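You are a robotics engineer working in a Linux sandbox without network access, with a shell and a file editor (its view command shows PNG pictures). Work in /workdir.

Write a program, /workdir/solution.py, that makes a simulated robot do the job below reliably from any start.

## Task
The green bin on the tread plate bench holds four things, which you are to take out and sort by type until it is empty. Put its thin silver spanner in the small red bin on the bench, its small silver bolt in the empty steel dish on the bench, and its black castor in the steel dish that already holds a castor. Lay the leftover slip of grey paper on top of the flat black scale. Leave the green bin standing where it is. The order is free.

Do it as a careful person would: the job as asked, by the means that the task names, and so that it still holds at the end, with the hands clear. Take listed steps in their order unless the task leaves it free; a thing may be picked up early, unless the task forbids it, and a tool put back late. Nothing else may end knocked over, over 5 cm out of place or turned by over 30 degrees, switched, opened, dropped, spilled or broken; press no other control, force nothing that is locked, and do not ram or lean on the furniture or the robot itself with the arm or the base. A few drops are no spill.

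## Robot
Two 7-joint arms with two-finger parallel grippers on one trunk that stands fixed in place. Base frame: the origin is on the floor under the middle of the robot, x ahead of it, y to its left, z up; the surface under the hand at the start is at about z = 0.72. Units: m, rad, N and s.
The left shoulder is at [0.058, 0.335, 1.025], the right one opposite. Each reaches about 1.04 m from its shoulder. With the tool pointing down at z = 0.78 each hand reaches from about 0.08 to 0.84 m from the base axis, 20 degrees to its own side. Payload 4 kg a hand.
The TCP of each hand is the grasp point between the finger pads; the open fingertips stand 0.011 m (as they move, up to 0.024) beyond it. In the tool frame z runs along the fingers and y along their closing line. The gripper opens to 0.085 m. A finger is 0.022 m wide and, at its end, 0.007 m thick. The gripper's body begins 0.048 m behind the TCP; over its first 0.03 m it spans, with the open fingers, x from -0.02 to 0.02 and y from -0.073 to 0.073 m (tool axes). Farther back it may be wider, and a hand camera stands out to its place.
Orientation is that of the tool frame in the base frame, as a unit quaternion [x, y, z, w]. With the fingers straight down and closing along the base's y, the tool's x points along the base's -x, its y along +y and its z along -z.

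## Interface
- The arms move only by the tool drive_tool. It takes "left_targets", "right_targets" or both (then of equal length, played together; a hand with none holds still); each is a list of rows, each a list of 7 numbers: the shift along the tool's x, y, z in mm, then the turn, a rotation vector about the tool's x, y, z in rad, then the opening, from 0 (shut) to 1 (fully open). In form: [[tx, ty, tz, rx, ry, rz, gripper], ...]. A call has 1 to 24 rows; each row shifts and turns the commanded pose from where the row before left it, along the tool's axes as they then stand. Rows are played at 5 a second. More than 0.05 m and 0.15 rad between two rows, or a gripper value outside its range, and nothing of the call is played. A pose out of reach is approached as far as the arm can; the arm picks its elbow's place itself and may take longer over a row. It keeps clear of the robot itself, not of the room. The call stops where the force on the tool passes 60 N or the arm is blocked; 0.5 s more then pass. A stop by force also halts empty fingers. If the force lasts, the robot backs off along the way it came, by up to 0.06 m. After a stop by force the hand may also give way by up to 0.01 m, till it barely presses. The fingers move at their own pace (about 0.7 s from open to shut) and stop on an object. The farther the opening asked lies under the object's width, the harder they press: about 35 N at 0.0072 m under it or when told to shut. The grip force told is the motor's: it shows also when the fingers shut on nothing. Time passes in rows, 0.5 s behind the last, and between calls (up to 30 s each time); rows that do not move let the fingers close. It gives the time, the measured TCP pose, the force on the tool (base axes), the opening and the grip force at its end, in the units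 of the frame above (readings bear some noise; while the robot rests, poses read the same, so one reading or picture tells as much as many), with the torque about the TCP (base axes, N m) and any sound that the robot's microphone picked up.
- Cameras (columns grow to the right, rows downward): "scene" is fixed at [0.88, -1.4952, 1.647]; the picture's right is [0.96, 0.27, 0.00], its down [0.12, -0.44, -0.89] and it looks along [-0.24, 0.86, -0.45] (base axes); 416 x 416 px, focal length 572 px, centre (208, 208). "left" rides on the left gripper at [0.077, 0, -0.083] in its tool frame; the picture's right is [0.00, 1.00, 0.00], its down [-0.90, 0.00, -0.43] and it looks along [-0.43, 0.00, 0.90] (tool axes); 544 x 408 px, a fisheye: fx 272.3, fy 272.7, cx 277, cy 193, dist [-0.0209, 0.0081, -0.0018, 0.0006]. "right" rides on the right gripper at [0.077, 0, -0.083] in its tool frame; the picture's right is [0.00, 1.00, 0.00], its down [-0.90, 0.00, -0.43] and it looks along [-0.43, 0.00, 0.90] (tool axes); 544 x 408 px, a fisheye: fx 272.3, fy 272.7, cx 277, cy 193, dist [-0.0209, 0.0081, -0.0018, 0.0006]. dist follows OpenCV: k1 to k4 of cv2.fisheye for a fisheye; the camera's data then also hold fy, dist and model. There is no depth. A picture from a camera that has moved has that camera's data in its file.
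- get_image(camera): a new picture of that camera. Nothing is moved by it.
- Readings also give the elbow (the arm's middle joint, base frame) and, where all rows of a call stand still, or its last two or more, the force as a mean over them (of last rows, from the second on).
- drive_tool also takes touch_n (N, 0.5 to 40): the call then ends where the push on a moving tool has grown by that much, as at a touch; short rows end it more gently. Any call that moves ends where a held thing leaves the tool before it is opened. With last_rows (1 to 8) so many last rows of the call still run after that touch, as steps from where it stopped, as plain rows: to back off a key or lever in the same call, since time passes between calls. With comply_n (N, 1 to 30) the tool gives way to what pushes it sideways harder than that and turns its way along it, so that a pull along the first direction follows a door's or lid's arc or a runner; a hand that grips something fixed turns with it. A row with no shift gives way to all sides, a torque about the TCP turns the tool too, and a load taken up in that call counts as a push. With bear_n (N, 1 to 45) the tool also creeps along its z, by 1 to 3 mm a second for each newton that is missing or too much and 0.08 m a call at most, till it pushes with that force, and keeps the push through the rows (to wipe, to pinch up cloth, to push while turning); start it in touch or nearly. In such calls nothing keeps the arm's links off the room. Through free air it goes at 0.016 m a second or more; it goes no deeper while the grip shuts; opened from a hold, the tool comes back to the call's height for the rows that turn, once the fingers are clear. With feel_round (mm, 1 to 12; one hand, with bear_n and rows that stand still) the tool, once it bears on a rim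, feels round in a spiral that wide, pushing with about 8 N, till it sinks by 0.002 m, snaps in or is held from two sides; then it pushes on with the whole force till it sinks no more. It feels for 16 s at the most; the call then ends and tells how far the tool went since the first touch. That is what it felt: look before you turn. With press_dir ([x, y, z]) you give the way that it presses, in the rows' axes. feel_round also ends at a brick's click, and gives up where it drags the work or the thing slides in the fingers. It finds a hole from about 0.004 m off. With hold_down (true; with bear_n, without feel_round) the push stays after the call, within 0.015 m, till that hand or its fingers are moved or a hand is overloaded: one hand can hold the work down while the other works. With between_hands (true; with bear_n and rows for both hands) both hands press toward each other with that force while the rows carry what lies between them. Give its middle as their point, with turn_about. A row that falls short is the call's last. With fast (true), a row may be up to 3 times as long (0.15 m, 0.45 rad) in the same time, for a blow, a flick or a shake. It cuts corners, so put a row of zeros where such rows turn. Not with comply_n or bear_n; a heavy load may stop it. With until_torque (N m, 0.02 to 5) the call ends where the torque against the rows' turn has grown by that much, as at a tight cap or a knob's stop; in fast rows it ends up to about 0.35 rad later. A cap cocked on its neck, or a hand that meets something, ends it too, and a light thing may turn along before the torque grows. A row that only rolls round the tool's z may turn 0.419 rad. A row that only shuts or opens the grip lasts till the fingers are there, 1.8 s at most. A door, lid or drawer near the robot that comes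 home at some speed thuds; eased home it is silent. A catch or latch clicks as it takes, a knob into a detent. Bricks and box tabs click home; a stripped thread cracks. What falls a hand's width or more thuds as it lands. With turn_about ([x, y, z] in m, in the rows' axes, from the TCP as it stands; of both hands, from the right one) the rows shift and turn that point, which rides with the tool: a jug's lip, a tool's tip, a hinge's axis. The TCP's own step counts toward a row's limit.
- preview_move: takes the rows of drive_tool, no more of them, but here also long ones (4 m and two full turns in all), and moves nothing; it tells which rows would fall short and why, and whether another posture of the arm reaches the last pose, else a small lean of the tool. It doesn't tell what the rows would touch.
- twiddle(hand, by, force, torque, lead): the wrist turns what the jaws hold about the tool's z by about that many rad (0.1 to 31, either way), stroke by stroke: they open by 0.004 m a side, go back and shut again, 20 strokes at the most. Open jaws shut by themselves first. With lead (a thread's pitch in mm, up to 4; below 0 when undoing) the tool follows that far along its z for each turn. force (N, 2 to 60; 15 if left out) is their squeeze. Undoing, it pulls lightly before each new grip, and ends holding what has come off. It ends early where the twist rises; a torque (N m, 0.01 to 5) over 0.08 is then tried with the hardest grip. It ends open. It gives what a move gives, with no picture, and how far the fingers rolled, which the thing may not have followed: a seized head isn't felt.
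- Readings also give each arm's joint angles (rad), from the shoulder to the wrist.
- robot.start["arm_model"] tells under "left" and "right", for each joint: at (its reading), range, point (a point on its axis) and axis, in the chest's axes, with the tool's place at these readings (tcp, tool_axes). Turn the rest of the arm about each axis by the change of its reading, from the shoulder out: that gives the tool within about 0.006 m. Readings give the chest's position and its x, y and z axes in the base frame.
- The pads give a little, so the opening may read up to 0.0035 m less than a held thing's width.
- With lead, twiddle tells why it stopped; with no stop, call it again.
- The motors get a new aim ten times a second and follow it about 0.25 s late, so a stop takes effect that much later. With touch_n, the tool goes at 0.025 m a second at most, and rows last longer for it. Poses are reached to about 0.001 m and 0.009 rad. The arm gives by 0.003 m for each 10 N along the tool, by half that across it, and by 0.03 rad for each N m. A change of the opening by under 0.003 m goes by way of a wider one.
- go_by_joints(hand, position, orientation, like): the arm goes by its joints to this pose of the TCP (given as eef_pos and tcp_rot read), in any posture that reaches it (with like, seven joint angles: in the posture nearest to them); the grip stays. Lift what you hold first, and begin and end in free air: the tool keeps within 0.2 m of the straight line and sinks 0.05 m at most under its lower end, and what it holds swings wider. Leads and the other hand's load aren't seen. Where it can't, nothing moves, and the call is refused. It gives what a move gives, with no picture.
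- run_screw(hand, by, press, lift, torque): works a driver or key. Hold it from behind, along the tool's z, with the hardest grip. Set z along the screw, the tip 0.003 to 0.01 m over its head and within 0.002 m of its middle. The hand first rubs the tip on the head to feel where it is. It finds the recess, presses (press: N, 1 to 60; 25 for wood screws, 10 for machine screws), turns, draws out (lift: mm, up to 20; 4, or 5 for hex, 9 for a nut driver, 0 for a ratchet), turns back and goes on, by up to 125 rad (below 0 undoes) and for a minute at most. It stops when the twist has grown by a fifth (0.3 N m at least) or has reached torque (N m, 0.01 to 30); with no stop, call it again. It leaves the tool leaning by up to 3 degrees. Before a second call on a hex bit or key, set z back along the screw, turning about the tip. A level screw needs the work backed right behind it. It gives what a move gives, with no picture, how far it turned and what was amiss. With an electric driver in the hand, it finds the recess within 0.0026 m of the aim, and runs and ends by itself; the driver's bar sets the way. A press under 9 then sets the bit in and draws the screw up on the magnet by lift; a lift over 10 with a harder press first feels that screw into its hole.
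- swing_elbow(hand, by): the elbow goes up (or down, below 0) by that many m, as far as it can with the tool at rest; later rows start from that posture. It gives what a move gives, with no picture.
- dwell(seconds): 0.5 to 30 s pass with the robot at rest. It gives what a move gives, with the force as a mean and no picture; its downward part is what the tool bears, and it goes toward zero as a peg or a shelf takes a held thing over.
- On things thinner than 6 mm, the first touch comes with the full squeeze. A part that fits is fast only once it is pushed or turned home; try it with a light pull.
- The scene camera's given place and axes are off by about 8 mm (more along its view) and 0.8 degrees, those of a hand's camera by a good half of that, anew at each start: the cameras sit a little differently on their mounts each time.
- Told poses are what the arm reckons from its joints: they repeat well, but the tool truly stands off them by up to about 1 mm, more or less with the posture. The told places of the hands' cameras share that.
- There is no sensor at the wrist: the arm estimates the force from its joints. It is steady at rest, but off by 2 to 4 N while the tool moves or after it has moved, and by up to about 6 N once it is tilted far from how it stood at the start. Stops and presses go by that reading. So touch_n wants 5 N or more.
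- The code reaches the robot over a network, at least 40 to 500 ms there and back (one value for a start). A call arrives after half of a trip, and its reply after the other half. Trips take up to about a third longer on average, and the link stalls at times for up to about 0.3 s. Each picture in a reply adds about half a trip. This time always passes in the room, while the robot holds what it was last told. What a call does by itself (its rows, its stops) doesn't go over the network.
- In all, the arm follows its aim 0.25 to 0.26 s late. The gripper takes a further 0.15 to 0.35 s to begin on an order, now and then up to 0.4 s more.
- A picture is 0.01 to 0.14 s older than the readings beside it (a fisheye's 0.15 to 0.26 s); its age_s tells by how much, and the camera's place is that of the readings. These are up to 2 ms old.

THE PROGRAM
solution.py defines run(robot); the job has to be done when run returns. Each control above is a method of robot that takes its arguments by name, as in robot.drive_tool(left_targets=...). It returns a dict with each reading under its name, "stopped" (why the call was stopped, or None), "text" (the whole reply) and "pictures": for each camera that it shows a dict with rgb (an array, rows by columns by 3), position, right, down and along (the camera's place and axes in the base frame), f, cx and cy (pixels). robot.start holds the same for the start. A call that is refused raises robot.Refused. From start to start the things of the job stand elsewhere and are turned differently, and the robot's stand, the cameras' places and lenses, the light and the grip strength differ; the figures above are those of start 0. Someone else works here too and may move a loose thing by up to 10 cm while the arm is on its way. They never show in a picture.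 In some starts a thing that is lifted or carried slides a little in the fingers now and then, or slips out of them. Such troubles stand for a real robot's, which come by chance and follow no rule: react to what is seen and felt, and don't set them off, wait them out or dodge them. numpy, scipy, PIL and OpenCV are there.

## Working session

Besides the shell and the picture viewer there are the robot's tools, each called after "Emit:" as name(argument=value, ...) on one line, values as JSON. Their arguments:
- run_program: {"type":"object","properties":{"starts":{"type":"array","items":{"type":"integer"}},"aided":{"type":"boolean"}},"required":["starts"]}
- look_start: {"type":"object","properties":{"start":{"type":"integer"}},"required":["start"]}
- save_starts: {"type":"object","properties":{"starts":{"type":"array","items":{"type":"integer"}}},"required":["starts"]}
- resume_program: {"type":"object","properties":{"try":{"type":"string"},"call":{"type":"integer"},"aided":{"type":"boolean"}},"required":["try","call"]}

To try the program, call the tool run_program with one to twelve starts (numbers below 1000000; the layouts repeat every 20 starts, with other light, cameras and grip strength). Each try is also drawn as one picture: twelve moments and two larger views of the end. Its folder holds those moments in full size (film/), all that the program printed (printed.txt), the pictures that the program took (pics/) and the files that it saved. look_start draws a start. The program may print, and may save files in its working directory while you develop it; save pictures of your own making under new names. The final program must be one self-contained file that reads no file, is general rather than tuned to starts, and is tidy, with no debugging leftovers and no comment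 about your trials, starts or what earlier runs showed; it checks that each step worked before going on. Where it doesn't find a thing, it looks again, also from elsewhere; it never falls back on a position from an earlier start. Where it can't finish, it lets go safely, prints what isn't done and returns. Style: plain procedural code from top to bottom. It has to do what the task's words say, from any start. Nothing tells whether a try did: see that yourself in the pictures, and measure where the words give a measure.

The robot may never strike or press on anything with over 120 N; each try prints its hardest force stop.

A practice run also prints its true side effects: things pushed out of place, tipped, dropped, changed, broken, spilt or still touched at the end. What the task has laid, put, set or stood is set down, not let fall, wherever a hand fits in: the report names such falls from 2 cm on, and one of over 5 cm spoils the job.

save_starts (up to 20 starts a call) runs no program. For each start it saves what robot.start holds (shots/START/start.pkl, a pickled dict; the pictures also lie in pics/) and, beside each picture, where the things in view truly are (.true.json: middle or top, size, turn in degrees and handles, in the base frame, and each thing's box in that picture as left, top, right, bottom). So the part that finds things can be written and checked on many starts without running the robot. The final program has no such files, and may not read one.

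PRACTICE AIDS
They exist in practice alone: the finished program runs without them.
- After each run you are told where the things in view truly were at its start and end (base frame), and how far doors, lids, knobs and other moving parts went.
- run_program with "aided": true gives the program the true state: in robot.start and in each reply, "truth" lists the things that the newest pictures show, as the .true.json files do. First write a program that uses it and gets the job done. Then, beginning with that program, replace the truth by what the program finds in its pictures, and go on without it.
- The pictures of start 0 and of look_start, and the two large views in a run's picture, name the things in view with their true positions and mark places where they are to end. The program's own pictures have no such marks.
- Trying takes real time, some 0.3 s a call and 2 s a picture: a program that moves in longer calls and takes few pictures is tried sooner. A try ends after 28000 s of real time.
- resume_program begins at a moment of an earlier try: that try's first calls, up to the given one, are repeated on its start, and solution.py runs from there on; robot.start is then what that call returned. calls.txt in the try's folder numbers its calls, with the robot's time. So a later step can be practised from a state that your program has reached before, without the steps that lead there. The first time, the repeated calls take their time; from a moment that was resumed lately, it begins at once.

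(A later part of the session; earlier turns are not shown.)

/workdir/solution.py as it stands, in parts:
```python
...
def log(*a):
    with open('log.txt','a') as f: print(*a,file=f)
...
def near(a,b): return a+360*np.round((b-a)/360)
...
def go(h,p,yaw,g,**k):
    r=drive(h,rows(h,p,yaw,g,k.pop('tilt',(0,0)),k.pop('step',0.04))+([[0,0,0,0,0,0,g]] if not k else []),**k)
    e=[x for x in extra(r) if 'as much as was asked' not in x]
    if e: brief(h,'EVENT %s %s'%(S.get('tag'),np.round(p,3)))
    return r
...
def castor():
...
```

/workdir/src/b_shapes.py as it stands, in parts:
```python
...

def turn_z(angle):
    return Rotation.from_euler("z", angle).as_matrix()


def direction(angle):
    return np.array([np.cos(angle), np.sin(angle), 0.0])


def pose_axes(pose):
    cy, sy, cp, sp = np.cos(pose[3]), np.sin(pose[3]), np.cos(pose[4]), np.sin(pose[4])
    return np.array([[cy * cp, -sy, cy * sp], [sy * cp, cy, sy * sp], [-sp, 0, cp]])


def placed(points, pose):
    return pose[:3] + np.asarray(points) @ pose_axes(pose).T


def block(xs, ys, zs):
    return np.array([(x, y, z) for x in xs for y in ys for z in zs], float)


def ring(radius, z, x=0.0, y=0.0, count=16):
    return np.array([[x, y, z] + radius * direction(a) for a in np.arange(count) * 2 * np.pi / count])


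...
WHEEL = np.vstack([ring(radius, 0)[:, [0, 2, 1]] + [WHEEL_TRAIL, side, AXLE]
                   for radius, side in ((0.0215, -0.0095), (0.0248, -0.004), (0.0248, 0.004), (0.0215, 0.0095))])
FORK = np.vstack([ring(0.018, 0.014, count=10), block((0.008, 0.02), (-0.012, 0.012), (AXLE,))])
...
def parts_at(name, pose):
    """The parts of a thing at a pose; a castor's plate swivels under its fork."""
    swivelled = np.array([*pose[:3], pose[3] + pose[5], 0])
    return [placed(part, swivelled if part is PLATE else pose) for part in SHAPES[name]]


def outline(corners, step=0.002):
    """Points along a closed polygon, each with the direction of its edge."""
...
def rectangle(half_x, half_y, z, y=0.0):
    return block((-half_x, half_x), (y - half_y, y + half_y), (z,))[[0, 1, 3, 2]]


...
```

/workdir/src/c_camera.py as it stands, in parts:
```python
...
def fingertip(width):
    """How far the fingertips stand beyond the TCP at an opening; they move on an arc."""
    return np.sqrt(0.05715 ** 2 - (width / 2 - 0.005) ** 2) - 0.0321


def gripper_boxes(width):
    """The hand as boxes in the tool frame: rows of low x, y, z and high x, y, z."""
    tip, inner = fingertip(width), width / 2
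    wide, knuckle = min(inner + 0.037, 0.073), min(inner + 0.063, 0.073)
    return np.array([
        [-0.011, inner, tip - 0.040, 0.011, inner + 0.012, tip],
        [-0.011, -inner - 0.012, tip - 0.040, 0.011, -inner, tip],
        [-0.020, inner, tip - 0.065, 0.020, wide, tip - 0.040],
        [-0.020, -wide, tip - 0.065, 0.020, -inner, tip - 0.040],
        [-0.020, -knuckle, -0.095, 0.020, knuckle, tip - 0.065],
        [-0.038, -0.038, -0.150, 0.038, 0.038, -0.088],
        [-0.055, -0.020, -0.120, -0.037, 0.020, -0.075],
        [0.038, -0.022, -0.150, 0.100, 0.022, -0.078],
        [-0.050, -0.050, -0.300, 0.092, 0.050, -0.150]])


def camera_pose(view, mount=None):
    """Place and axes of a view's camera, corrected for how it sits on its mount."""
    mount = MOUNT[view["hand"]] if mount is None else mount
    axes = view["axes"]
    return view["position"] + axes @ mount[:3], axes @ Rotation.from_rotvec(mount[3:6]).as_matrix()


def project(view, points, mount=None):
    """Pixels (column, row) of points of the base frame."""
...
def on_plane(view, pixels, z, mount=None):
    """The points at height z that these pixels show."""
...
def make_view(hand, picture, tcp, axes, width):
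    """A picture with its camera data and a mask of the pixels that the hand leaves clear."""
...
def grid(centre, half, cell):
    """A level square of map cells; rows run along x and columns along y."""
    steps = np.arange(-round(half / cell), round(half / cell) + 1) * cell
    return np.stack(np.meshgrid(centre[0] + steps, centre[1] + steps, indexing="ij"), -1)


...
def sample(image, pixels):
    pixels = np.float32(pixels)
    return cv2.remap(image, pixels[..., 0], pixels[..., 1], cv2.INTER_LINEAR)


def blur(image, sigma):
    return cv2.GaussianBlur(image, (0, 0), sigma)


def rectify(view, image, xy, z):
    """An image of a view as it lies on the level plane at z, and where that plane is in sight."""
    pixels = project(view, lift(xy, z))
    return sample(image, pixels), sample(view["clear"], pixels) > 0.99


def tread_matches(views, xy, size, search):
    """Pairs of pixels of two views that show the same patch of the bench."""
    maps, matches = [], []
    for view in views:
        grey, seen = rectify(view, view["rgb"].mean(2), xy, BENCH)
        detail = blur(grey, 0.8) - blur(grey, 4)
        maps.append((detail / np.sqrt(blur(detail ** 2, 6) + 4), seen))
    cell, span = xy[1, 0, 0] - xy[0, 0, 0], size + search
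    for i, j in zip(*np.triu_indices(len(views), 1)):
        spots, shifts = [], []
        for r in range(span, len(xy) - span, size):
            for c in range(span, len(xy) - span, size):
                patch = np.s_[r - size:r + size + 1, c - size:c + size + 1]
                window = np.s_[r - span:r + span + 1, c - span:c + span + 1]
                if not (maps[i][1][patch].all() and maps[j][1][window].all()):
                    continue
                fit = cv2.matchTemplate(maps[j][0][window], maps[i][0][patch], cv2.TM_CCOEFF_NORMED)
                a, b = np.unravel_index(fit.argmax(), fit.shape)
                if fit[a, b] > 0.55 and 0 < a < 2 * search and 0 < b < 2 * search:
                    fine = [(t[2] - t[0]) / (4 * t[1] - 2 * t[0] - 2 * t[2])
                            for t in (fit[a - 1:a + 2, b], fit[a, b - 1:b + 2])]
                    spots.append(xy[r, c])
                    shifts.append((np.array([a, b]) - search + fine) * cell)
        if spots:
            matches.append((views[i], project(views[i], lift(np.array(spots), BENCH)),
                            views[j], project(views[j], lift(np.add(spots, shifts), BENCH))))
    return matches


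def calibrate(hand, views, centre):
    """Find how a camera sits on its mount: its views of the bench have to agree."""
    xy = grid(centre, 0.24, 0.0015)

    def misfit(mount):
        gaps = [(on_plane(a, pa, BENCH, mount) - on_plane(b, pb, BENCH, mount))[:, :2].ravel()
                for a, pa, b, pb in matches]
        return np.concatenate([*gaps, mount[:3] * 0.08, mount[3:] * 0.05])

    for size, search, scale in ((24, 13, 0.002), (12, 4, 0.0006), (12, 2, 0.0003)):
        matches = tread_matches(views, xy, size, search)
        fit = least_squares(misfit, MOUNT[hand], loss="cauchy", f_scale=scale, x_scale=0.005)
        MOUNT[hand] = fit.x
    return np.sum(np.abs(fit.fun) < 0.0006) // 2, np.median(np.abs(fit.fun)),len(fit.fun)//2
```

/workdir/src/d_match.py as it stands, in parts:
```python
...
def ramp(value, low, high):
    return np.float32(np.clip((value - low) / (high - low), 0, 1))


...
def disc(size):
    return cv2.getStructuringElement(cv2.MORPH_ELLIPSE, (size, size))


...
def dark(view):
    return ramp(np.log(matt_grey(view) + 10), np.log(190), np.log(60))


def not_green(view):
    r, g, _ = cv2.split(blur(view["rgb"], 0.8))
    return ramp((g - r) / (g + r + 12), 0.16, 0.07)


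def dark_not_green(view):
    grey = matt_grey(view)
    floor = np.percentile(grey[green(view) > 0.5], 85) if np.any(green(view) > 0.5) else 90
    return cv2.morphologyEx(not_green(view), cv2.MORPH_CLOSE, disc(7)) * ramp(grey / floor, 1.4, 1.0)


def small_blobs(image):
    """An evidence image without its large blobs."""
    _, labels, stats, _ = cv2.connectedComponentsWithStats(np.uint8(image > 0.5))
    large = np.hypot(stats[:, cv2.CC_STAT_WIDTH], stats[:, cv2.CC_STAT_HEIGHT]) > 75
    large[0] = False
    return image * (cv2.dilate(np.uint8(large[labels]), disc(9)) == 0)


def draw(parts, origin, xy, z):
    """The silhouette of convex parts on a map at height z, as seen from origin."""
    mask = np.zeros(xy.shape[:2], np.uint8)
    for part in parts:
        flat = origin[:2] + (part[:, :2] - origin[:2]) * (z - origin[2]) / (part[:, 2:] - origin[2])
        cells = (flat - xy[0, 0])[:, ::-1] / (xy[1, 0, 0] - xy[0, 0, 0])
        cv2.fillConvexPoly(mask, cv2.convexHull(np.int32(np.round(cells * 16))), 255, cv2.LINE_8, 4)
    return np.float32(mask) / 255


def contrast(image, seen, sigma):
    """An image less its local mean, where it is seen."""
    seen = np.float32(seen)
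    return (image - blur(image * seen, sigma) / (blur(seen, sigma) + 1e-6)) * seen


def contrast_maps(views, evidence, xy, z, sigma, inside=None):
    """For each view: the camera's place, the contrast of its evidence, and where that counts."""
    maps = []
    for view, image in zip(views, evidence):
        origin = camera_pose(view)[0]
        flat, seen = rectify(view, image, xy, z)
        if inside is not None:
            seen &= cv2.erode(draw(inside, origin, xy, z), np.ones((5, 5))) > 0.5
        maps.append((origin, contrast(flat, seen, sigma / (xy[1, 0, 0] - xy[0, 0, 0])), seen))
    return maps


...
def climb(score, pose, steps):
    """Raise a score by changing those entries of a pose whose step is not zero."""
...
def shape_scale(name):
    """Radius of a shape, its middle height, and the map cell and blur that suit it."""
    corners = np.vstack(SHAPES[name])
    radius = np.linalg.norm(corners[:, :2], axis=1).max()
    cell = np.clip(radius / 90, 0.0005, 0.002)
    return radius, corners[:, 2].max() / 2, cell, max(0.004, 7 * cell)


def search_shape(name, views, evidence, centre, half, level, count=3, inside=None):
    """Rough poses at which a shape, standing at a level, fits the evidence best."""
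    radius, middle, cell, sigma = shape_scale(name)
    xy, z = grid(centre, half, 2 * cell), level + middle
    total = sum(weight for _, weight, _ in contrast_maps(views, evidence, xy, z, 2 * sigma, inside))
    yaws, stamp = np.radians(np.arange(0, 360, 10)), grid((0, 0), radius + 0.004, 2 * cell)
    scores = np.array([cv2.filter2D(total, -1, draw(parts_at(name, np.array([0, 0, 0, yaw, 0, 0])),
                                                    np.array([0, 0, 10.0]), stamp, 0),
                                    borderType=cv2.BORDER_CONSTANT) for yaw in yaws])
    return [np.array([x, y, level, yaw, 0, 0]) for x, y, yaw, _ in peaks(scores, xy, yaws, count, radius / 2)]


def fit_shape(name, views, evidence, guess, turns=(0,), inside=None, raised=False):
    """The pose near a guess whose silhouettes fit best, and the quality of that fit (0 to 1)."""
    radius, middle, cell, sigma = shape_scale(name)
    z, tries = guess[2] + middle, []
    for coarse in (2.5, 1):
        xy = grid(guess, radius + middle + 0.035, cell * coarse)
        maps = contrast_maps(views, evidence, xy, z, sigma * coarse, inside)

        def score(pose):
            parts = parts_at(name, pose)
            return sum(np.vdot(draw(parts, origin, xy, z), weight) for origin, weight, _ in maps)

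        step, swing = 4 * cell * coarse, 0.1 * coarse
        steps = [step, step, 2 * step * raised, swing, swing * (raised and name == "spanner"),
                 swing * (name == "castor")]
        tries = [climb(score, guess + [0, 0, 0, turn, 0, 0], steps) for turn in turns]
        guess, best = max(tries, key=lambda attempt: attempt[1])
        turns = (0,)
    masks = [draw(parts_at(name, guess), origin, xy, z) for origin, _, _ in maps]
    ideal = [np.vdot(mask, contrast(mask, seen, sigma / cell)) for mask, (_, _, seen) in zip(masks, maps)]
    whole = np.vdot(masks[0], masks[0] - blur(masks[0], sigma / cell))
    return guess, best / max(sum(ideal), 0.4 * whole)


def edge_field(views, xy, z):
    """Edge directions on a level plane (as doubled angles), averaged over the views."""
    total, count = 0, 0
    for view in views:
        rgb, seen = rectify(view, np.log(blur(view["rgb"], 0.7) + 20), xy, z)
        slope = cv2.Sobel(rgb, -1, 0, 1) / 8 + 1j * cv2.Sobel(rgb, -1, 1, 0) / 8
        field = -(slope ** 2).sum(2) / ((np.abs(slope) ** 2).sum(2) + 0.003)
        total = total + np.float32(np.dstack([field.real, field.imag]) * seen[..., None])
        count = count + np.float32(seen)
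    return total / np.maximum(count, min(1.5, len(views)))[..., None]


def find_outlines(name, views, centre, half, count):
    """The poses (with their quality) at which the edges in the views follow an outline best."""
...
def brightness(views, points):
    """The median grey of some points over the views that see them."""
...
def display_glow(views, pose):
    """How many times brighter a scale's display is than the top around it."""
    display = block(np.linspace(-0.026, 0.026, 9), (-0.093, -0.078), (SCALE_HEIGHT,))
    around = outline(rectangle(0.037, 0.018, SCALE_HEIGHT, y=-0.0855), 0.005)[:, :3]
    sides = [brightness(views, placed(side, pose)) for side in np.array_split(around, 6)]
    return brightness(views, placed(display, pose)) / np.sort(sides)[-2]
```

```bash
cd /workdir; cat > src/a_head.py <<'E'
"""Empty the green bin: castor to the other castor, paper to the scale, spanner to the red bin,
bolt to the empty dish.

The hand cameras are first calibrated on the tread plate. Everything is then found by fitting its
shape to pictures taken from several sides. Each thing is picked, carried, set down by touch and
looked for again where it belongs; what is missed, moved or dropped is found anew and retried.
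Lengths are in metres and angles in radians, in the base frame unless said otherwise.
"""
from itertools import product

import cv2
import numpy as np
from scipy.optimize import least_squares, minimize
from scipy.spatial.transform import Rotation

BENCH = 0.72
WALL = 0.004
# Half width, half length, height, where the side walls begin to slope, height of the front.
BIN_SIZE = {"green bin": (0.1, 0.15, 0.14, -0.085, 0.063), "red bin": (0.065, 0.1, 0.1, -0.04, 0.045)}
DISH_RADIUS, DISH_HEIGHT, DISH_FLOOR, DISH_FLOOR_RADIUS = 0.075, 0.042, 0.014, 0.06
SCALE_HEIGHT = 0.018
AXLE, WHEEL_TRAIL = 0.041, 0.014
CASTOR_OFFSET = 0.029  # from the middle of a dish that two castors share

TARGET = {"castor": "castor dish", "paper": "scale", "spanner": "red bin", "bolt": "empty dish"}
FIXTURES = ("green bin", *TARGET.values())
ATTEMPTS = 12

SIDE = {"left": 1, "right": -1}
SHOULDER = {hand: np.array([0.058, 0.335 * side, 1.025]) for hand, side in SIDE.items()}
ARM_REACH, HAND_LENGTH = 0.728, 0.3015  # shoulder to wrist, wrist to TCP
WRIST_RANGE = 2.5
WIDE_OPEN = 0.085
CLEAR_HEIGHT = BENCH + 0.2  # a TCP this high takes the empty hand over everything
UP = np.array([0.0, 0.0, 1.0])

STATE = {}  # the robot and its latest reading
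MOUNT = {}  # for each hand, its camera's true shift and turn on the mount
OPENING = {}  # for each hand, the opening asked of it
HELD = {}  # for each hand that holds something, the finger gap below which it is lost
WORLD = {}  # poses of the bins, the dishes, the scale and the other castor
E
python3 - <<'E'
s=open('/workdir/src/c_camera.py').read()
s=s.replace("wide, knuckle = min(inner + 0.037, 0.073), min(inner + 0.063, 0.073)","knuckle = 0.0625 + 0.0105 * np.sqrt(width / WIDE_OPEN)\n    wide = min(inner + 0.037, knuckle)")
s=s.replace('''    return np.sum(np.abs(fit.fun) < 0.0006) // 2, np.median(np.abs(fit.fun)),len(fit.fun)//2
''','''    return np.sum(np.abs(fit.fun) < 0.0006) > max(300, len(fit.fun) / 2)
''')
s=s.replace('''their views of the bench have to agree."""''','''XX''')
s=s.replace('''def tread_matches''','''def pixel_grid(view):
    return np.dstack(np.indices(view["clear"].shape)[::-1])


def tread_matches''')
open('/workdir/src/c_camera.py','w').write(s)

s=open('/workdir/src/d_match.py').read()
s=s.replace('''def contrast_maps(views, evidence, xy, z, sigma, inside=None):''','''def contrast_maps(views, evidence, xy, z, sigma):''')
s=s.replace('''        origin = camera_pose(view)[0]
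        flat, seen = rectify(view, image, xy, z)
        if inside is not None:
            seen &= cv2.erode(draw(inside, origin, xy, z), np.ones((5, 5))) > 0.5
        maps.append((origin, contrast''','''        flat, seen = rectify(view, image, xy, z)
        maps.append((camera_pose(view)[0], contrast''')
s=s.replace("level, count=3, inside=None):","level, count):").replace("2 * sigma, inside))","2 * sigma))")
a=s.index('def fit_shape'); b=s.index('def edge_field')
s=s[:a]+'''def fit_shape(name, views, evidence, guesses, raised=False):
    """The pose near one of the guesses whose silhouettes fit best, and how well (0 to 1)."""
    radius, middle, cell, sigma = shape_scale(name)
    for coarse in (2.5, 1):
        xy, z = grid(guesses[0], radius + middle + 0.045, cell * coarse), guesses[0][2] + middle
        maps = contrast_maps(views, evidence, xy, z, sigma * coarse)

        def score(pose):
            parts = parts_at(name, pose)
            return sum(np.vdot(draw(parts, origin, xy, z), weight) for origin, weight, _ in maps)

        step, swing = 4 * cell * coarse, 0.1 * coarse
        steps = [step, step, 2 * step * raised, swing, swing * (raised and name == "spanner"),
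                 swing * (name == "castor")]
        pose, best = max((climb(score, guess, steps) for guess in guesses), key=lambda fit: fit[1])
        guesses = [pose]
    masks = [draw(parts_at(name, pose), origin, xy, z) for origin, _, _ in maps]
    ideal = sum(np.vdot(mask, contrast(mask, seen, sigma / cell)) for mask, (_, _, seen) in zip(masks, maps))
    whole = np.vdot(masks[0], masks[0] - blur(masks[0], sigma / cell))
    return pose, best / max(ideal, 0.4 * whole, 1)


def turned(pose, count):
    """A pose, turned to so many directions."""
    return [pose + [0, 0, 0, 2 * np.pi * k / count, 0, 0] for k in range(count)]


'''+s[b:]
s=s.replace('''def draw(''','''def change(before, after):
    """Where a view differs from an earlier one from the same place."""
    pixels = project(before, on_plane(after, pixel_grid(after), BENCH + 0.015))
    old, new = sample(blur(before["rgb"], 1), pixels), blur(after["rgb"], 1)
    seen = (sample(before["clear"], pixels) > 0.99) & (after["clear"] > 0)
    old *= np.median(new[seen] / (old[seen] + 1), axis=0) if seen.any() else 1
    beyond = np.maximum(new - cv2.dilate(old, disc(3)), cv2.erode(old, disc(3)) - new)
    changed = ramp((beyond / (np.minimum(old, new).clip(0, 110) + 40)).max(2), 0.08, 0.2) * seen
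    return cv2.morphologyEx(changed, cv2.MORPH_CLOSE, disc(5))


def draw(''',1)
open('/workdir/src/d_match.py','w').write(s)

s=open('/workdir/src/b_shapes.py').read()
s=s.replace('''def turn_z(angle):
    return Rotation.from_euler("z", angle).as_matrix()
''','''def wrap(angle):
    return (angle + np.pi) % (2 * np.pi) - np.pi


def turn(vector):
    return Rotation.from_rotvec(vector).as_matrix()
''')
s+='''

def bin_walls(name):
    wide, long, high, shoulder, front = BIN_SIZE[name]
    edge = outline(rectangle(wide - WALL / 2, long - WALL / 2, 0), 0.005)[:, :2]
    tops = np.interp(edge[:, 1], (-long, shoulder), (front, high))
    return np.vstack([np.column_stack([edge, tops * share]) for share in np.linspace(0.05, 1, 16)])


DISH_WALL = np.vstack([ring(DISH_FLOOR_RADIUS + 0.002 + 0.011 * k, DISH_FLOOR + (DISH_HEIGHT - DISH_FLOOR) * k,
                            count=90) for k in np.linspace(0.2, 1, 5)])
SOLIDS = {
    "green bin": bin_walls("green bin"),
    "red bin": bin_walls("red bin"),
    "castor dish": DISH_WALL,
    "empty dish": DISH_WALL,
    "other castor": np.vstack([WHEEL, FORK, block((WHEEL_TRAIL,), (-0.015, 0.015), (AXLE,))]),
}
'''
open('/workdir/src/b_shapes.py','w').write(s)
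E
cat > src/e_move.py <<'E'


# ---------------------------------------------------------------- moving
# A step that goes wrong raises RuntimeError; the attempt is then wound up and begun anew.

def tool_pose(hand):
    reading = STATE["reading"]
    return np.array(reading[hand + "_eef_pos"]), Rotation.from_quat(reading[hand + "_tcp_rot"]).as_matrix()


def finger_gap(hand):
    return STATE["reading"][hand + "_finger_gap"]


def tool_axes(yaw, lean=(0, 0, 0)):
    """The fingers point down and close across the direction yaw; the whole is then leaned."""
    return turn(lean) @ turn(UP * yaw) @ np.diag([-1.0, 1.0, -1.0])


def yaw_and_lean(axes):
    pivot = np.cross(-UP, axes[:, 2])
    size = np.linalg.norm(pivot)
    lean = pivot / max(size, 1e-9) * np.arctan2(size, -axes[2, 2])
    closing = turn(-lean) @ axes[:, 1]
    return np.arctan2(-closing[0], closing[1]), lean


def bearing(hand, point):
    return np.arctan2(point[1] - SHOULDER[hand][1], point[0] - SHOULDER[hand][0])


def wrist_roll(hand, position, axes):
    """How far the last joint stands from the middle of its range in a pose."""
    return wrap(yaw_and_lean(axes)[0] - bearing(hand, position) - np.pi)


def in_reach(hand, position, axes):
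    return np.linalg.norm(position - HAND_LENGTH * axes[:, 2] - SHOULDER[hand]) <= ARM_REACH


def reaching(hand, position, axes):
    """The axes, leaned outward as far as the arm needs to get to a position."""
    pivot = direction(bearing(hand, position) - np.pi / 2)
    for angle in np.arange(0, 0.7, 0.01):
        if in_reach(hand, position, turn(pivot * angle) @ axes):
            return turn(pivot * angle) @ axes
    raise RuntimeError("a place is out of reach")


def row(hand, shift=(0, 0, 0), rotation=(0, 0, 0)):
    return [*(1000 * float(v) for v in shift), *map(float, rotation), float(OPENING[hand] / WIDE_OPEN)]


def rows_to(hand, position, axes, step):
    """Rows along a straight line; the wrist rolls the way round that keeps it in its range."""
    start, now = tool_pose(hand)
    yaw, lean = yaw_and_lean(now)
    by_joint = bearing(hand, start) + np.pi - SIDE[hand] * STATE["reading"][hand + "_joint angles"][6]
    first = np.array([by_joint + wrap(yaw - by_joint), *lean])
    last = np.array([bearing(hand, position) + np.pi + wrist_roll(hand, position, axes), *yaw_and_lean(axes)[1]])
    count = int(max(np.linalg.norm(position - start) / step, np.linalg.norm(last - first) / 0.12)) + 1
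    rows = []
    for angles in np.linspace(first, last, count + 1)[1:]:
        then = tool_axes(angles[0], angles[1:])
        rows.append(row(hand, now.T @ (position - start) / count, Rotation.from_matrix(now.T @ then).as_rotvec()))
        now = then
    return rows


def drive(hand, rows, **options):
    """Play rows; returns why they were stopped, or an empty text."""
    for first in range(0, len(rows), 24):
        STATE["reading"] = STATE["robot"].drive_tool(**{hand + "_targets": rows[first:first + 24]}, **options)
        if hand in HELD and finger_gap(hand) < HELD[hand]:
            del HELD[hand]
            raise RuntimeError("it slipped out of the fingers")
        if STATE["reading"]["stopped"]:
            return STATE["reading"]["stopped"]
    return ""


def move(hand, position, axes, step=0.04, touch=None):
    """Move straight to a pose, or with touch (N) till something is met; returns what is left to go."""
    position = np.asarray(position, float)
    axes = reaching(hand, position, axes)
    for _ in range(2):
        rows = rows_to(hand, position, axes, step)
        stopped = drive(hand, rows, touch_n=touch) if touch else drive(hand, rows + [row(hand)])
        if "left the tool" not in stopped:
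            break
    left = np.linalg.norm(position - tool_pose(hand)[0])
    if left > 0.01 and not touch:
        raise RuntimeError("the hand did not get where it was sent")
    return left


def rise(hand, height=CLEAR_HEIGHT, step=0.04):
    position, axes = tool_pose(hand)
    if position[2] < height - 0.003:
        move(hand, (*position[:2], height), axes, step)


def travel(hand, position, axes, step=0.04):
    """Go to a pose above the things, rising clear of them first."""
    rise(hand, min(position[2], CLEAR_HEIGHT), step)
    move(hand, position, axes, step)


def set_opening(hand, width, rows=1, **options):
    steps = []
    for OPENING[hand] in np.linspace(OPENING[hand], width, rows + 1)[1:]:
        steps.append(row(hand))
    drive(hand, steps, **options)


def park(hand):
    """Take an empty hand to its own side, high up and with the arm in its ordinary posture."""
    rise(hand, BENCH + 0.28)
    position, axes = np.array([0.42, 0.44 * SIDE[hand], BENCH + 0.32]), tool_axes(np.pi)
    try:
        STATE["reading"] = STATE["robot"].go_by_joints(
            hand=hand, position=position.tolist(), orientation=Rotation.from_matrix(axes).as_quat().tolist(),
            like=[0, 0.3, -0.3, 1.5, 0, 1.4, 0])
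    except STATE["robot"].Refused:
        move(hand, position, axes)


def look(hand):
    picture = STATE["robot"].get_image(camera=hand)["pictures"][hand]
    return make_view(hand, picture, *tool_pose(hand), finger_gap(hand))


def look_around(hand, spot, z):
    """Three views from above a spot; the camera circles it as the wrist rolls."""
    if hand not in HELD:
        rise(hand)
        OPENING[hand] = WIDE_OPEN
    position, views = np.array([spot[0], spot[1], z]), []
    for roll in (-1.5, 0, 1.5):
        travel(hand, position, tool_axes(bearing(hand, position) + np.pi + roll))
        views.append(look(hand))
    return views
E
cat > src/f_find.py <<'E'


# ---------------------------------------------------------------- finding

def holds(name, point, margin=0.0):
    """Whether a point lies over a bin, a dish or the scale, by a margin."""
    x, y, _ = np.abs((point[:3] - WORLD[name][:3]) @ pose_axes(WORLD[name]))
    if "dish" in name:
        return np.hypot(x, y) < DISH_RADIUS - margin
    wide, long = BIN_SIZE[name][:2] if name in BIN_SIZE else (0.084, 0.108)
    return x < wide - margin and y < long - margin


def floor_of(name):
    return BENCH + (WALL if "bin" in name else DISH_FLOOR if "dish" in name else SCALE_HEIGHT)


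def level_at(point):
    """The height of whatever a thing at this point would lie on."""
    return max([floor_of(name) for name in FIXTURES if name in WORLD and holds(name, point)], default=BENCH)


def has_castor(views, dish):
    """Whether the middle of a dish is much darker than the rest of its floor."""
    middle = brightness(views, placed(ring(0.012, DISH_FLOOR + 0.01), dish))
    return middle < 0.6 * brightness(views, placed(ring(0.05, DISH_FLOOR), dish))


def find_fixture(name, views, centre, half):
    """The pose and quality of a bin, a dish or the scale near a centre; None if it is not seen."""
    if name in BIN_SIZE:
        evidence = [(green if name == "green bin" else red)(view) for view in views]
        fits = [fit_shape(name, views, evidence, turned(guess, 2))
                for guess in search_shape(name, views, evidence, centre, half + 0.15, BENCH, 2)]
        fits = [fit for fit in fits if fit[1] > 0.62]
    elif name == "scale":
        fits = [(pose, quality) for pose, quality in find_outlines(name, views, centre, half, 3)
                if quality > 0.44 and display_glow(views, pose) > 1.2]
    else:
        fits = [(pose, quality) for pose, quality in find_outlines("dish", views, centre, half, 2)
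                if quality > 0.44 and (name in WORLD or has_castor(views, pose) == (name == "castor dish"))]
    return max(fits, key=lambda fit: fit[1], default=None)


def refind(name, views):
    """Bring a fixture's pose up to date; returns whether the views showed it."""
    found = find_fixture(name, views, WORLD[name], 0.11)
    if found and name == "castor dish" and "other castor" in WORLD:
        WORLD["other castor"][:2] += found[0][:2] - WORLD[name][:2]
    if found:
        WORLD[name] = found[0]
    return found is not None


def survey():
    """Calibrate both cameras and find the fixtures, looking from more places while some are missing."""
    qualities, calibrated = {}, {hand: False for hand in SIDE}
    for x, y in ((0.55, 0.3), (0.66, 0.15), (0.48, 0.48), (0.68, 0.42), (0.45, 0.08)):
        for hand, side in SIDE.items():
            spot = np.array([x, y * side])
            views = look_around(hand, spot, BENCH + 0.28)
            if not calibrated[hand]:
                views += look_around(hand, spot + (0.05, 0), BENCH + 0.22)
                calibrated[hand] = calibrate(hand, views, spot)
            park(hand)
            for name in FIXTURES:
                WORLD.pop(name, None)
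                found = find_fixture(name, views, spot, 0.32)
                if found and found[1] > qualities.get(name, (None, 0))[1]:
                    qualities[name] = found
        WORLD.update({name: pose for name, (pose, _) in qualities.items()})
        if len(qualities) == len(FIXTURES) and all(calibrated.values()):
            return


def within(view, name, inside):
    """A view cut down to what lies inside (or outside) the silhouette of a bin."""
    z, xy = BENCH + BIN_SIZE[name][2], grid(WORLD[name], 0.5, 0.002)
    mask = draw(parts_at(name, WORLD[name]), camera_pose(view)[0], xy, z)
    mask = sample(mask, (on_plane(view, pixel_grid(view), z)[..., 1::-1] - xy[0, 0, ::-1]) / 0.002) > 0.5
    return {**view, "clear": view["clear"] * cv2.erode(np.float32(mask == inside), disc(7))}


def fit_thing(shape, views, evidence, guess):
    """Fit a loose thing; unless it is plainly raised or tilted, it lies on what is under it."""
    guesses = turned(guess, 8 if "castor" in shape else 2)
    if shape == "spanner":
        guesses += [pose + [0, 0, 0.03, 0, pitch, 0] for pose in guesses for pitch in (-0.35, 0.35)]
    pose, quality = fit_shape(shape, views, evidence, guesses, raised=True)
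    level = level_at(pose)
    flat = fit_shape(shape, views, evidence, [np.array([*pose[:2], level, pose[3], 0, pose[5]])])
    return (pose, quality) if pose[2] > level + 0.005 and quality > 1.15 * flat[1] else flat


def locate(name, views, evidence, centre, half, level):
    """Where the evidence shows a loose thing: (shape, pose), or None."""
    if name == "bolt":
        evidence = [small_blobs(image) for image in evidence]
    fits = []
    for shape, weight in (("castor", 1), ("fallen castor", 0.8)) if name == "castor" else ((name, 1),):
        for guess in search_shape(shape, views, evidence, centre, half, level, 2):
            pose, quality = fit_thing(shape, views, evidence, guess)
            fits.append((quality * weight, shape, pose))
    quality, shape, pose = max(fits, key=lambda fit: fit[0])
    return (shape, pose) if quality > 0.3 else None


def bin_evidence(name, view):
    return dark_not_green(view) if "castor" in name else not_green(view)


def bin_views(hand, z=BENCH + 0.21):
    views = look_around(hand, WORLD["green bin"], z)
    refind("green bin", views)
    return [within(view, "green bin", True) for view in views]


def find_in_bin(hand, name, z=BENCH + 0.21):
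    views = bin_views(hand, z)
    evidence = [bin_evidence(name, view) for view in views]
    return locate(name, views, evidence, WORLD["green bin"], 0.2, floor_of("green bin"))


def find_by_change(hand, name, spot, z, before):
    """Look again from above a spot and find a thing that was not in the earlier views."""
    after = look_around(hand, spot, z)
    views = [within(view, "green bin", False) for view in after]
    evidence = [change(old, new) for old, new in zip(before, after)]
    return locate(name, views, evidence, spot, 0.14 if name == "bolt" else 0.26, BENCH + 0.01)


def find_other_castor(views):
    evidence = [dark(view) for view in views]
    guess = search_shape("castor", views, evidence, WORLD["castor dish"], 0.07, floor_of("castor dish"), 1)[0]
    pose, quality = fit_shape("castor", views, evidence, turned(guess, 8))
    if quality < 0.25:
        raise RuntimeError("the other castor is not seen clearly")
    return pose
E
cat > src/g_grasp.py <<'E'


# ---------------------------------------------------------------- picking and placing

def obstacles(near, without=None):
    """Points on the walls and the other castor around a place."""
    points = np.vstack([placed(SOLIDS[name], WORLD[name]) for name in SOLIDS if name in WORLD and name != without])
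    return points[np.linalg.norm(points[:, :2] - near[:2], axis=1) < 0.2]


def clearance(points, position, axes, width):
    local, boxes = ((points - position) @ axes)[:, None], gripper_boxes(width)
    outside = np.maximum(boxes[:, :3] - local, local - boxes[:, 3:]).max(2)
    return outside.min(initial=1.0)


def grips(shape):
    """Ways to take a thing: the fingertips' spot in its own frame, the tool's turn, the width, a cost."""
    if shape == "castor":
        return [((WHEEL_TRAIL, 0, AXLE - 0.014), 0, 0.036, 0),
                ((WHEEL_TRAIL, 0, AXLE - 0.008), np.pi / 2, 0.052, 0.006)]
    if shape == "fallen castor":
        return [((x, 0, 0), 0, 0.062, abs(x) / 20) for x in (0, 0.01, -0.01)]
    if shape == "spanner":
        return [((x, 0, 0), 0, 0.015, abs(x) / 15) for x in (0.004, 0.018, -0.012, 0.032, -0.028)]
    if shape == "bolt":
        return [((0, 0, 0), 0, 0.012, 0), ((0, 0, 0), np.pi / 2, 0.022, 0.003),
                ((0, 0, 0), 0.6, 0.02, 0.002), ((0, 0, 0), -0.6, 0.02, 0.002)]
    return [((x, y, 0), np.pi / 2, 0, abs(y) / 10) for x in (-0.03, 0.03) for y in (0, -0.016, 0.016)]


def plan_grasp(hand, shape, pose, without=None):
    """The grasp that keeps the hand clearest of the walls at the least cost.

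    Near a wall the tool leans about its closing line. It can also open wide and stand to one side
    of a flat thing, which the fingers then sweep along, or tilt sideways over a castor.
    """
    points, options = obstacles(pose, without), []
    tilts = (0, -0.06, 0.06, -0.12, 0.12, -0.2, 0.2) if shape == "castor" else (0,)
    sides = (0, -0.01, 0.01, -0.02, 0.02, -0.029, 0.029) if shape in ("spanner", "bolt") else (0,)
    leans = (0, -0.17, 0.17, -0.35, 0.35, -0.52, 0.52)
    for (spot, yaw, width, cost), flip, lean, tilt, side in product(grips(shape), (0, np.pi), leans, tilts, sides):
        square = pose_axes(pose) @ tool_axes(yaw + flip) @ turn((0, lean, 0))
        axes = square @ turn((tilt, 0, 0))
        opening = min(width + 2 * abs(side) + 0.018, WIDE_OPEN)
        corner = 0 if shape == "castor" else np.clip(lean / 0.17, -1, 1) * -0.008
        pad = np.array([corner, 0, fingertip(width)])
        position = placed(spot, pose) + side * axes[:, 1] - axes @ pad
        roll = abs(wrist_roll(hand, position, axes))
        if roll < WRIST_RANGE and in_reach(hand, position, axes) and opening - width - 2 * abs(side) > 0.01:
            cost += 0.008 * abs(lean) + 0.015 * abs(tilt) + 0.04 * abs(side) + 0.0002 * roll
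            options.append((cost, {
                "shape": shape, "pose": pose, "position": position, "axes": axes, "width": width,
                "opening": opening, "side": side, "turn": square.T @ pose_axes(pose),
                "shift": pad - square.T @ pose_axes(pose) @ spot}))
    best, best_score = None, -np.inf
    for cost, grasp in sorted(options, key=lambda option: option[0]):
        if 0.009 - cost <= best_score:
            break
        sink = grasp["axes"][:, 2] * (fingertip(grasp["width"]) - fingertip(grasp["opening"]))
        room = clearance(points, grasp["position"] + sink, grasp["axes"], grasp["opening"])
        if room > 0.002 and min(room, 0.009) - cost > best_score:
            best, best_score = grasp, min(room, 0.009) - cost
    return best


def touch_down(hand, depth):
    """Lower the hand gently by up to a depth; returns whether it met something."""
    position, axes = tool_pose(hand)
    move(hand, position - UP * depth, axes, step=0.004, touch=5)
    return bool(STATE["reading"]["stopped"])


def sweep(hand, width):
    """Narrow the fingers while their tips skim the floor, drawing the hand back as they lengthen."""
    rows = [row(hand, (0, 0, -0.001))]
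    for narrower in np.linspace(OPENING[hand], width, 12)[1:]:
        longer = fingertip(narrower) - fingertip(OPENING[hand])
        OPENING[hand] = narrower
        rows.append(row(hand, (0, 0, -longer)))
    drive(hand, rows)


def check_in_place(hand, grasp):
    """With the fingers round a thing in the green bin, see that it is still where it was found."""
    shape, expected = grasp["shape"], grasp["pose"]
    if shape in ("bolt", "fallen castor") or not holds("green bin", expected):
        return
    view = within(look(hand), "green bin", True)
    guesses = [np.array([*placed((x, 0, 0), expected), *expected[3:]]) for x in (0, -0.02, 0.02, -0.04, 0.04)]
    pose, quality = fit_shape(shape, [view], [bin_evidence(shape, view)], guesses)
    if quality < 0.3 or np.linalg.norm(pose[:2] - expected[:2]) > 0.008:
        raise RuntimeError("it is no longer where it was seen")


def take(hand, grasp):
    """Bring the fingers down round a thing and shut them on it."""
    shape, position, axes = grasp["shape"], grasp["position"], grasp["axes"]
    rise(hand)
    OPENING[hand] = grasp["opening"]
    move(hand, (*position[:2], max(CLEAR_HEIGHT, position[2] + 0.1)), axes)
    if move(hand, position + UP * (shape != "castor") * 0.006, axes, step=0.02, touch=9) > 0.006:
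        raise RuntimeError("the hand met something on its way down")
    sink = fingertip(grasp["width"]) - fingertip(grasp["opening"])
    on_floor = shape != "castor" and touch_down(hand, 0.016 + sink)
    check_in_place(hand, grasp)
    if on_floor and sink > 0.002:
        sweep(hand, grasp["width"] + 0.006)
        touch_down(hand, 0.006)
    if on_floor:
        drive(hand, [row(hand)] * 2, bear_n=7)
        set_opening(hand, 0, rows=4, bear_n=7)
    set_opening(hand, 0)
    low, high = {"paper": (0.0006, 0.008), "bolt": (0.003, 0.024), "spanner": (0.008, 0.018),
                 "castor": (grasp["width"] - 0.014, grasp["width"] + 0.006)}.get(shape, (0.012, 0.08))
    if not low < finger_gap(hand) < high:
        raise RuntimeError("the fingers did not close on it as they should")
    HELD[hand] = min(low, 0.002)


def carry_height(grasp):
    """The TCP height at which a held thing passes over the green bin's walls."""
    lowest = np.vstack(parts_at(grasp["shape"], grasp["pose"]))[:, 2].min()
    hang = grasp["position"][2] - lowest + {"paper": 0.06, "castor": 0.015}.get(grasp["shape"], 0)
    return max(CLEAR_HEIGHT, BENCH + BIN_SIZE["green bin"][2] + 0.025 + hang)


def plan_set_down(hand, grasp, goals, without=None):
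    """The hand's pose that puts the held thing at the handiest of some (place, yaw) goals."""
    options = []
    for place, yaw in goals:
        axes = turn(UP * yaw) @ grasp["turn"].T
        for _ in range(3):
            axes = reaching(hand, place - axes @ grasp["shift"], axes)
        position = place - axes @ grasp["shift"]
        room = clearance(obstacles(place, without), position, axes, finger_gap(hand) + 0.01)
        roll = abs(wrist_roll(hand, position, axes))
        swing = abs(wrist_roll(hand, position, axes) - wrist_roll(hand, *tool_pose(hand)))
        cost = 0.02 * np.linalg.norm(yaw_and_lean(axes)[1]) + 0.0005 * swing + (roll > WRIST_RANGE)
        options.append((np.clip(room, 0, 0.008) - cost, position, axes))
    return max(options, key=lambda option: option[0])[1:]


def let_go(hand, by, rows=1):
    """Open the fingers by so much and lift the hand away."""
    HELD.pop(hand, None)
    OPENING[hand] = finger_gap(hand)
    set_opening(hand, min(finger_gap(hand) + by, WIDE_OPEN), rows)
    rise(hand, tool_pose(hand)[0][2] + 0.04, step=0.015)
    rise(hand)


def set_down(hand, grasp, position, axes):
    """Lower a held thing from above its place till it touches, and release it there."""
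    shape = grasp["shape"]
    if tool_pose(hand)[0][2] > position[2] + 0.11:
        move(hand, position + UP * 0.1, axes, step=0.025)
    goal = position + UP * (0.003 if shape == "paper" else -0.008)
    for _ in range(2):
        left = move(hand, goal, axes, step=0.005, touch=5)
        if left < 0.015:
            break
    if left > 0.035:
        raise RuntimeError("it met something above its place")
    if shape == "spanner" and left > 0.012:
        move(hand, tool_pose(hand)[0] + UP * 0.003, axes)
    let_go(hand, *{"paper": (0.032, 4), "spanner": (0.006,), "bolt": (0.014,)}.get(shape, (0.011,)))


def wind_up(hand):
    """After a failed step, leave the hand empty and above everything; a load goes back into the green bin."""
    if hand in HELD:
        rise(hand, BENCH + 0.25, step=0.025)
        spot = np.array([*WORLD["green bin"][:2], BENCH + 0.25])
        move(hand, spot, tool_axes(WORLD["green bin"][3] + np.pi / 2 * np.sign(wrist_roll(hand, *tool_pose(hand)))))
        touch_down(hand, 0.235)
    let_go(hand, 0.012)
E
cat > src/h_job.py <<'E'


# ---------------------------------------------------------------- the job

def hand_for(name):
    return "left" if WORLD[TARGET[name]][1] > 0 else "right"


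def plate_directions(castor):
    return [castor[3] + castor[5] + k * np.pi / 2 for k in range(4)]


def room_direction(hand):
    """The way that the other castor is to give: square to its plate, along its axle, away from the robot."""
    other = WORLD["other castor"]
    return direction(max(plate_directions(other), key=lambda angle: (
        abs(np.sin(angle - other[3])) + 0.2 * np.cos(angle - bearing(hand, other)))))


def make_room(hand):
    """Slide the other castor to one side of its dish, so that a second one can stand beside it."""
    for attempt in range(4):
        try:
            views = look_around(hand, WORLD["castor dish"], BENCH + 0.2)
            refind("castor dish", views)
            other = WORLD["other castor"] = find_other_castor(views)
            away, middle = room_direction(hand), np.array([*WORLD["castor dish"][:2], other[2]])
            grasp = plan_grasp(hand, "castor", other, without="other castor")
            if (other[:3] - middle) @ away > CASTOR_OFFSET - 0.005 or attempt == 3 or grasp is None:
                return
            take(hand, grasp)
            position, axes = plan_set_down(hand, grasp, [(middle + CASTOR_OFFSET * away, other[3])], "other castor")
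            rise(hand, tool_pose(hand)[0][2] + 0.008)
            move(hand, position + UP * 0.008, axes, step=0.01)
            set_down(hand, grasp, position, axes)
        except RuntimeError as trouble:
            print(f"making room in the dish: {trouble}")
            if hand in HELD:
                touch_down(hand, 0.02)
            let_go(hand, 0.012)


def goals_for(hand, name, grasp):
    """The places and yaws at which a thing may be set down on its target."""
    target = WORLD[TARGET[name]]
    place = np.array([*target[:2], floor_of(TARGET[name])])
    if name == "castor" and "other castor" in WORLD:
        away, swivel = room_direction(hand), grasp["pose"][5]
        limit = 0.5 if grasp["shape"] == "castor" else 0.0
        yaws = [yaw - swivel for yaw in plate_directions(WORLD["other castor"])]
        return [(place - CASTOR_OFFSET * away, yaw) for yaw in yaws
                if -0.5 - 2 * limit < direction(yaw) @ away < 0.5]
    if name == "castor":
        place -= CASTOR_OFFSET * direction(bearing(hand, place))
    if name == "paper":
        place += 0.015 * direction(target[3] + np.pi / 2)
    count = 2 if name in ("paper", "spanner") else 8
    return [(place, target[3] + np.pi / 2 + 2 * np.pi * k / count) for k in range(count)]


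def deliver(hand, name, grasp):
    """Lift the held thing, see once more where its target stands, and set the thing down there."""
    height, target = carry_height(grasp), TARGET[name]
    if name == "paper":
        # The pinched fold takes up part of the sheet, and the rest droops toward the fingers.
        grasp["shift"][1] *= 0.45
    rise(hand, height, step=0.02)
    position, axes = plan_set_down(hand, grasp, goals_for(hand, name, grasp))
    move(hand, (*(WORLD[target][:2] - 0.055 * axes[:2, 0]), height), axes, step=0.03)
    if not (refind(target, [look(hand)]) or refind(target, look_around(hand, WORLD[target], BENCH + 0.28))):
        raise RuntimeError(f"the {target} is not seen")
    position, axes = plan_set_down(hand, grasp, goals_for(hand, name, grasp))
    move(hand, (*position[:2], height), axes, step=0.03)
    set_down(hand, grasp, position, axes)


def has_arrived(name, pose):
    target = TARGET[name]
    return holds(target, pose, 0.04 if name == "paper" else 0.015) and pose[2] < floor_of(target) + 0.035


def sort_out(name):
    """Take one thing from the green bin to where it belongs; returns whether it got there."""
    hand, target = hand_for(name), TARGET[name]
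    if name == "castor":
        make_room(hand)
    # Pictures of the target and of the way to it show later where the thing has come to lie.
    spots = [(WORLD[target][:2].copy(), BENCH + 0.22), ((WORLD[target][:2] + WORLD["green bin"][:2]) / 2, BENCH + 0.26)]
    references = [(spot, z, look_around(hand, spot, z)) for spot, z in spots]
    refind(target, references[0][2])
    delivered, lifted = False, False
    for attempt in range(ATTEMPTS):
        try:
            found = find_by_change(hand, name, *references[0]) if delivered else None
            found = found or find_in_bin(hand, name)
            for reference in references[::-1] if lifted else ():
                found = found or find_by_change(hand, name, *reference)
            found = found or find_in_bin(hand, name, BENCH + 0.17 + 0.1 * (attempt % 2))
            if found is None or has_arrived(name, found[1]):
                return found is not None or delivered
            delivered = False
            grasp = plan_grasp(hand, *found)
            if grasp is None:
                raise RuntimeError("there is no room for the hand")
            take(hand, grasp)
            lifted = True
            deliver(hand, name, grasp)
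            delivered = True
        except RuntimeError as trouble:
            print(f"{name}: {trouble}")
            wind_up(hand)
    return delivered


def run(robot):
    STATE.update(robot=robot, reading=robot.start)
    for hand in SIDE:
        MOUNT[hand], OPENING[hand] = np.zeros(6), WIDE_OPEN
        park(hand)
    survey()
    undone = []
    for name, target in TARGET.items():
        if not ("green bin" in WORLD and target in WORLD and sort_out(name)):
            undone.append(name)
        if target in WORLD:
            park(hand_for(name))
    print("not done: " + ", ".join(undone) if undone else "all four things are sorted")
E
cat > src/z_debug.py <<'E'


# DEBUG (not part of the final program)
import pickle, time, traceback
_META = []
def _log(*a):
    with open('log.txt', 'a') as f: print('%6.1f' % STATE['reading']['clock'], *a, file=f)
def _fmt(v):
    if isinstance(v, np.ndarray): return np.array2string(v, precision=4, suppress_small=True, max_line_width=200) if v.size < 8 else '<arr>'
    if isinstance(v, dict): return '{' + ' '.join(f'{k}={_fmt(v[k])}' for k in ('position', 'opening', 'side', 'width') if k in v) + (' yaw/lean=' + _fmt(np.degrees(np.hstack(yaw_and_lean(v['axes'])))[:3].round()) if 'opening' in v else '') + '}' if 'rgb' not in v else '<view>'
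    if isinstance(v, list) and v and (isinstance(v[0], dict) or getattr(v[0], 'size', 0) > 8): return '<%s>' % ','.join(str(x.get('n', '?')) if isinstance(x, dict) else 'e' for x in v)
    if isinstance(v, (list, tuple)): return '(' + ', '.join(_fmt(x) for x in v[:3]) + ')'
    if isinstance(v, (float, np.floating)): return '%.4g' % v
    return str(v)
def _trace(name, after=None):
    f = globals()[name]
    def g(*a, **k):
        try: r = f(*a, **k)
        except Exception as e:
            _log(name, 'RAISED', repr(e), after(*a) if after else ''); raise
        _log(name, *[_fmt(x) for x in a][:2], '->', _fmt(r), after(*a) if after else ''); return r
    globals()[name] = g
def _hand(hand, *a): return 'tcp %s gap %.4f' % (_fmt(tool_pose(hand)[0]), finger_gap(hand))
for _n in ('find_fixture', 'locate', 'find_other_castor', 'sort_out', 'display_glow', 'has_castor'): _trace(_n)
_trace('calibrate', lambda h, *a: _fmt(MOUNT[h] * 1000))
_plan = plan_grasp
def plan_grasp(*a, **k):
    r = _plan(*a, **k); _log('plan_grasp', a[1], _fmt(r)); return r
for _n in ('take', 'touch_down', 'let_go', 'deliver'): _trace(_n, _hand)
_fs = fit_shape
def fit_shape(name, views, *a, **k):
    r = _fs(name, views, *a, **k); _log('    fit', name, _fmt(views), _fmt(r)); return r
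_drive = drive
def drive(hand, rows, **k):
    try: return _drive(hand, rows, **k)
    finally:
        t = STATE['reading']['text']; s = STATE['reading']['stopped'] or ''
        if s and 'as much as was asked' not in s or 'heard' in t: _log('EVENT', s[:140], [l for l in t.split('\n') if l.startswith('heard')], _hand(hand))
def look(hand):
    import inspect
    r = STATE['robot'].get_image(camera=hand)
    v = make_view(hand, r['pictures'][hand], *tool_pose(hand), finger_gap(hand)); v['n'] = len(_META)
    _META.append(dict(tag='/'.join(f.function for f in inspect.stack()[1:6] if f.function not in ('g', '<listcomp>')), hand=hand, pos=STATE['reading'][hand + '_eef_pos'], rot=STATE['reading'][hand + '_tcp_rot'],
                      gap=finger_gap(hand), mount={h: m.copy() for h, m in MOUNT.items()}, world={k: p.copy() for k, p in WORLD.items()}, truth=r.get('truth'), clock=STATE['reading']['clock']))
    pickle.dump(_META, open('meta.pkl', 'wb')); return v
_run = run
def run(robot):
    try: _run(robot)
    except Exception:
        _log(traceback.format_exc()); raise
E
cat src/*.py > solution.py; python3 -c "import solution" && wc -l solution.py; python3 -m pyflakes solution.py 2>/dev/null | head
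```

```text
1128 solution.py
```

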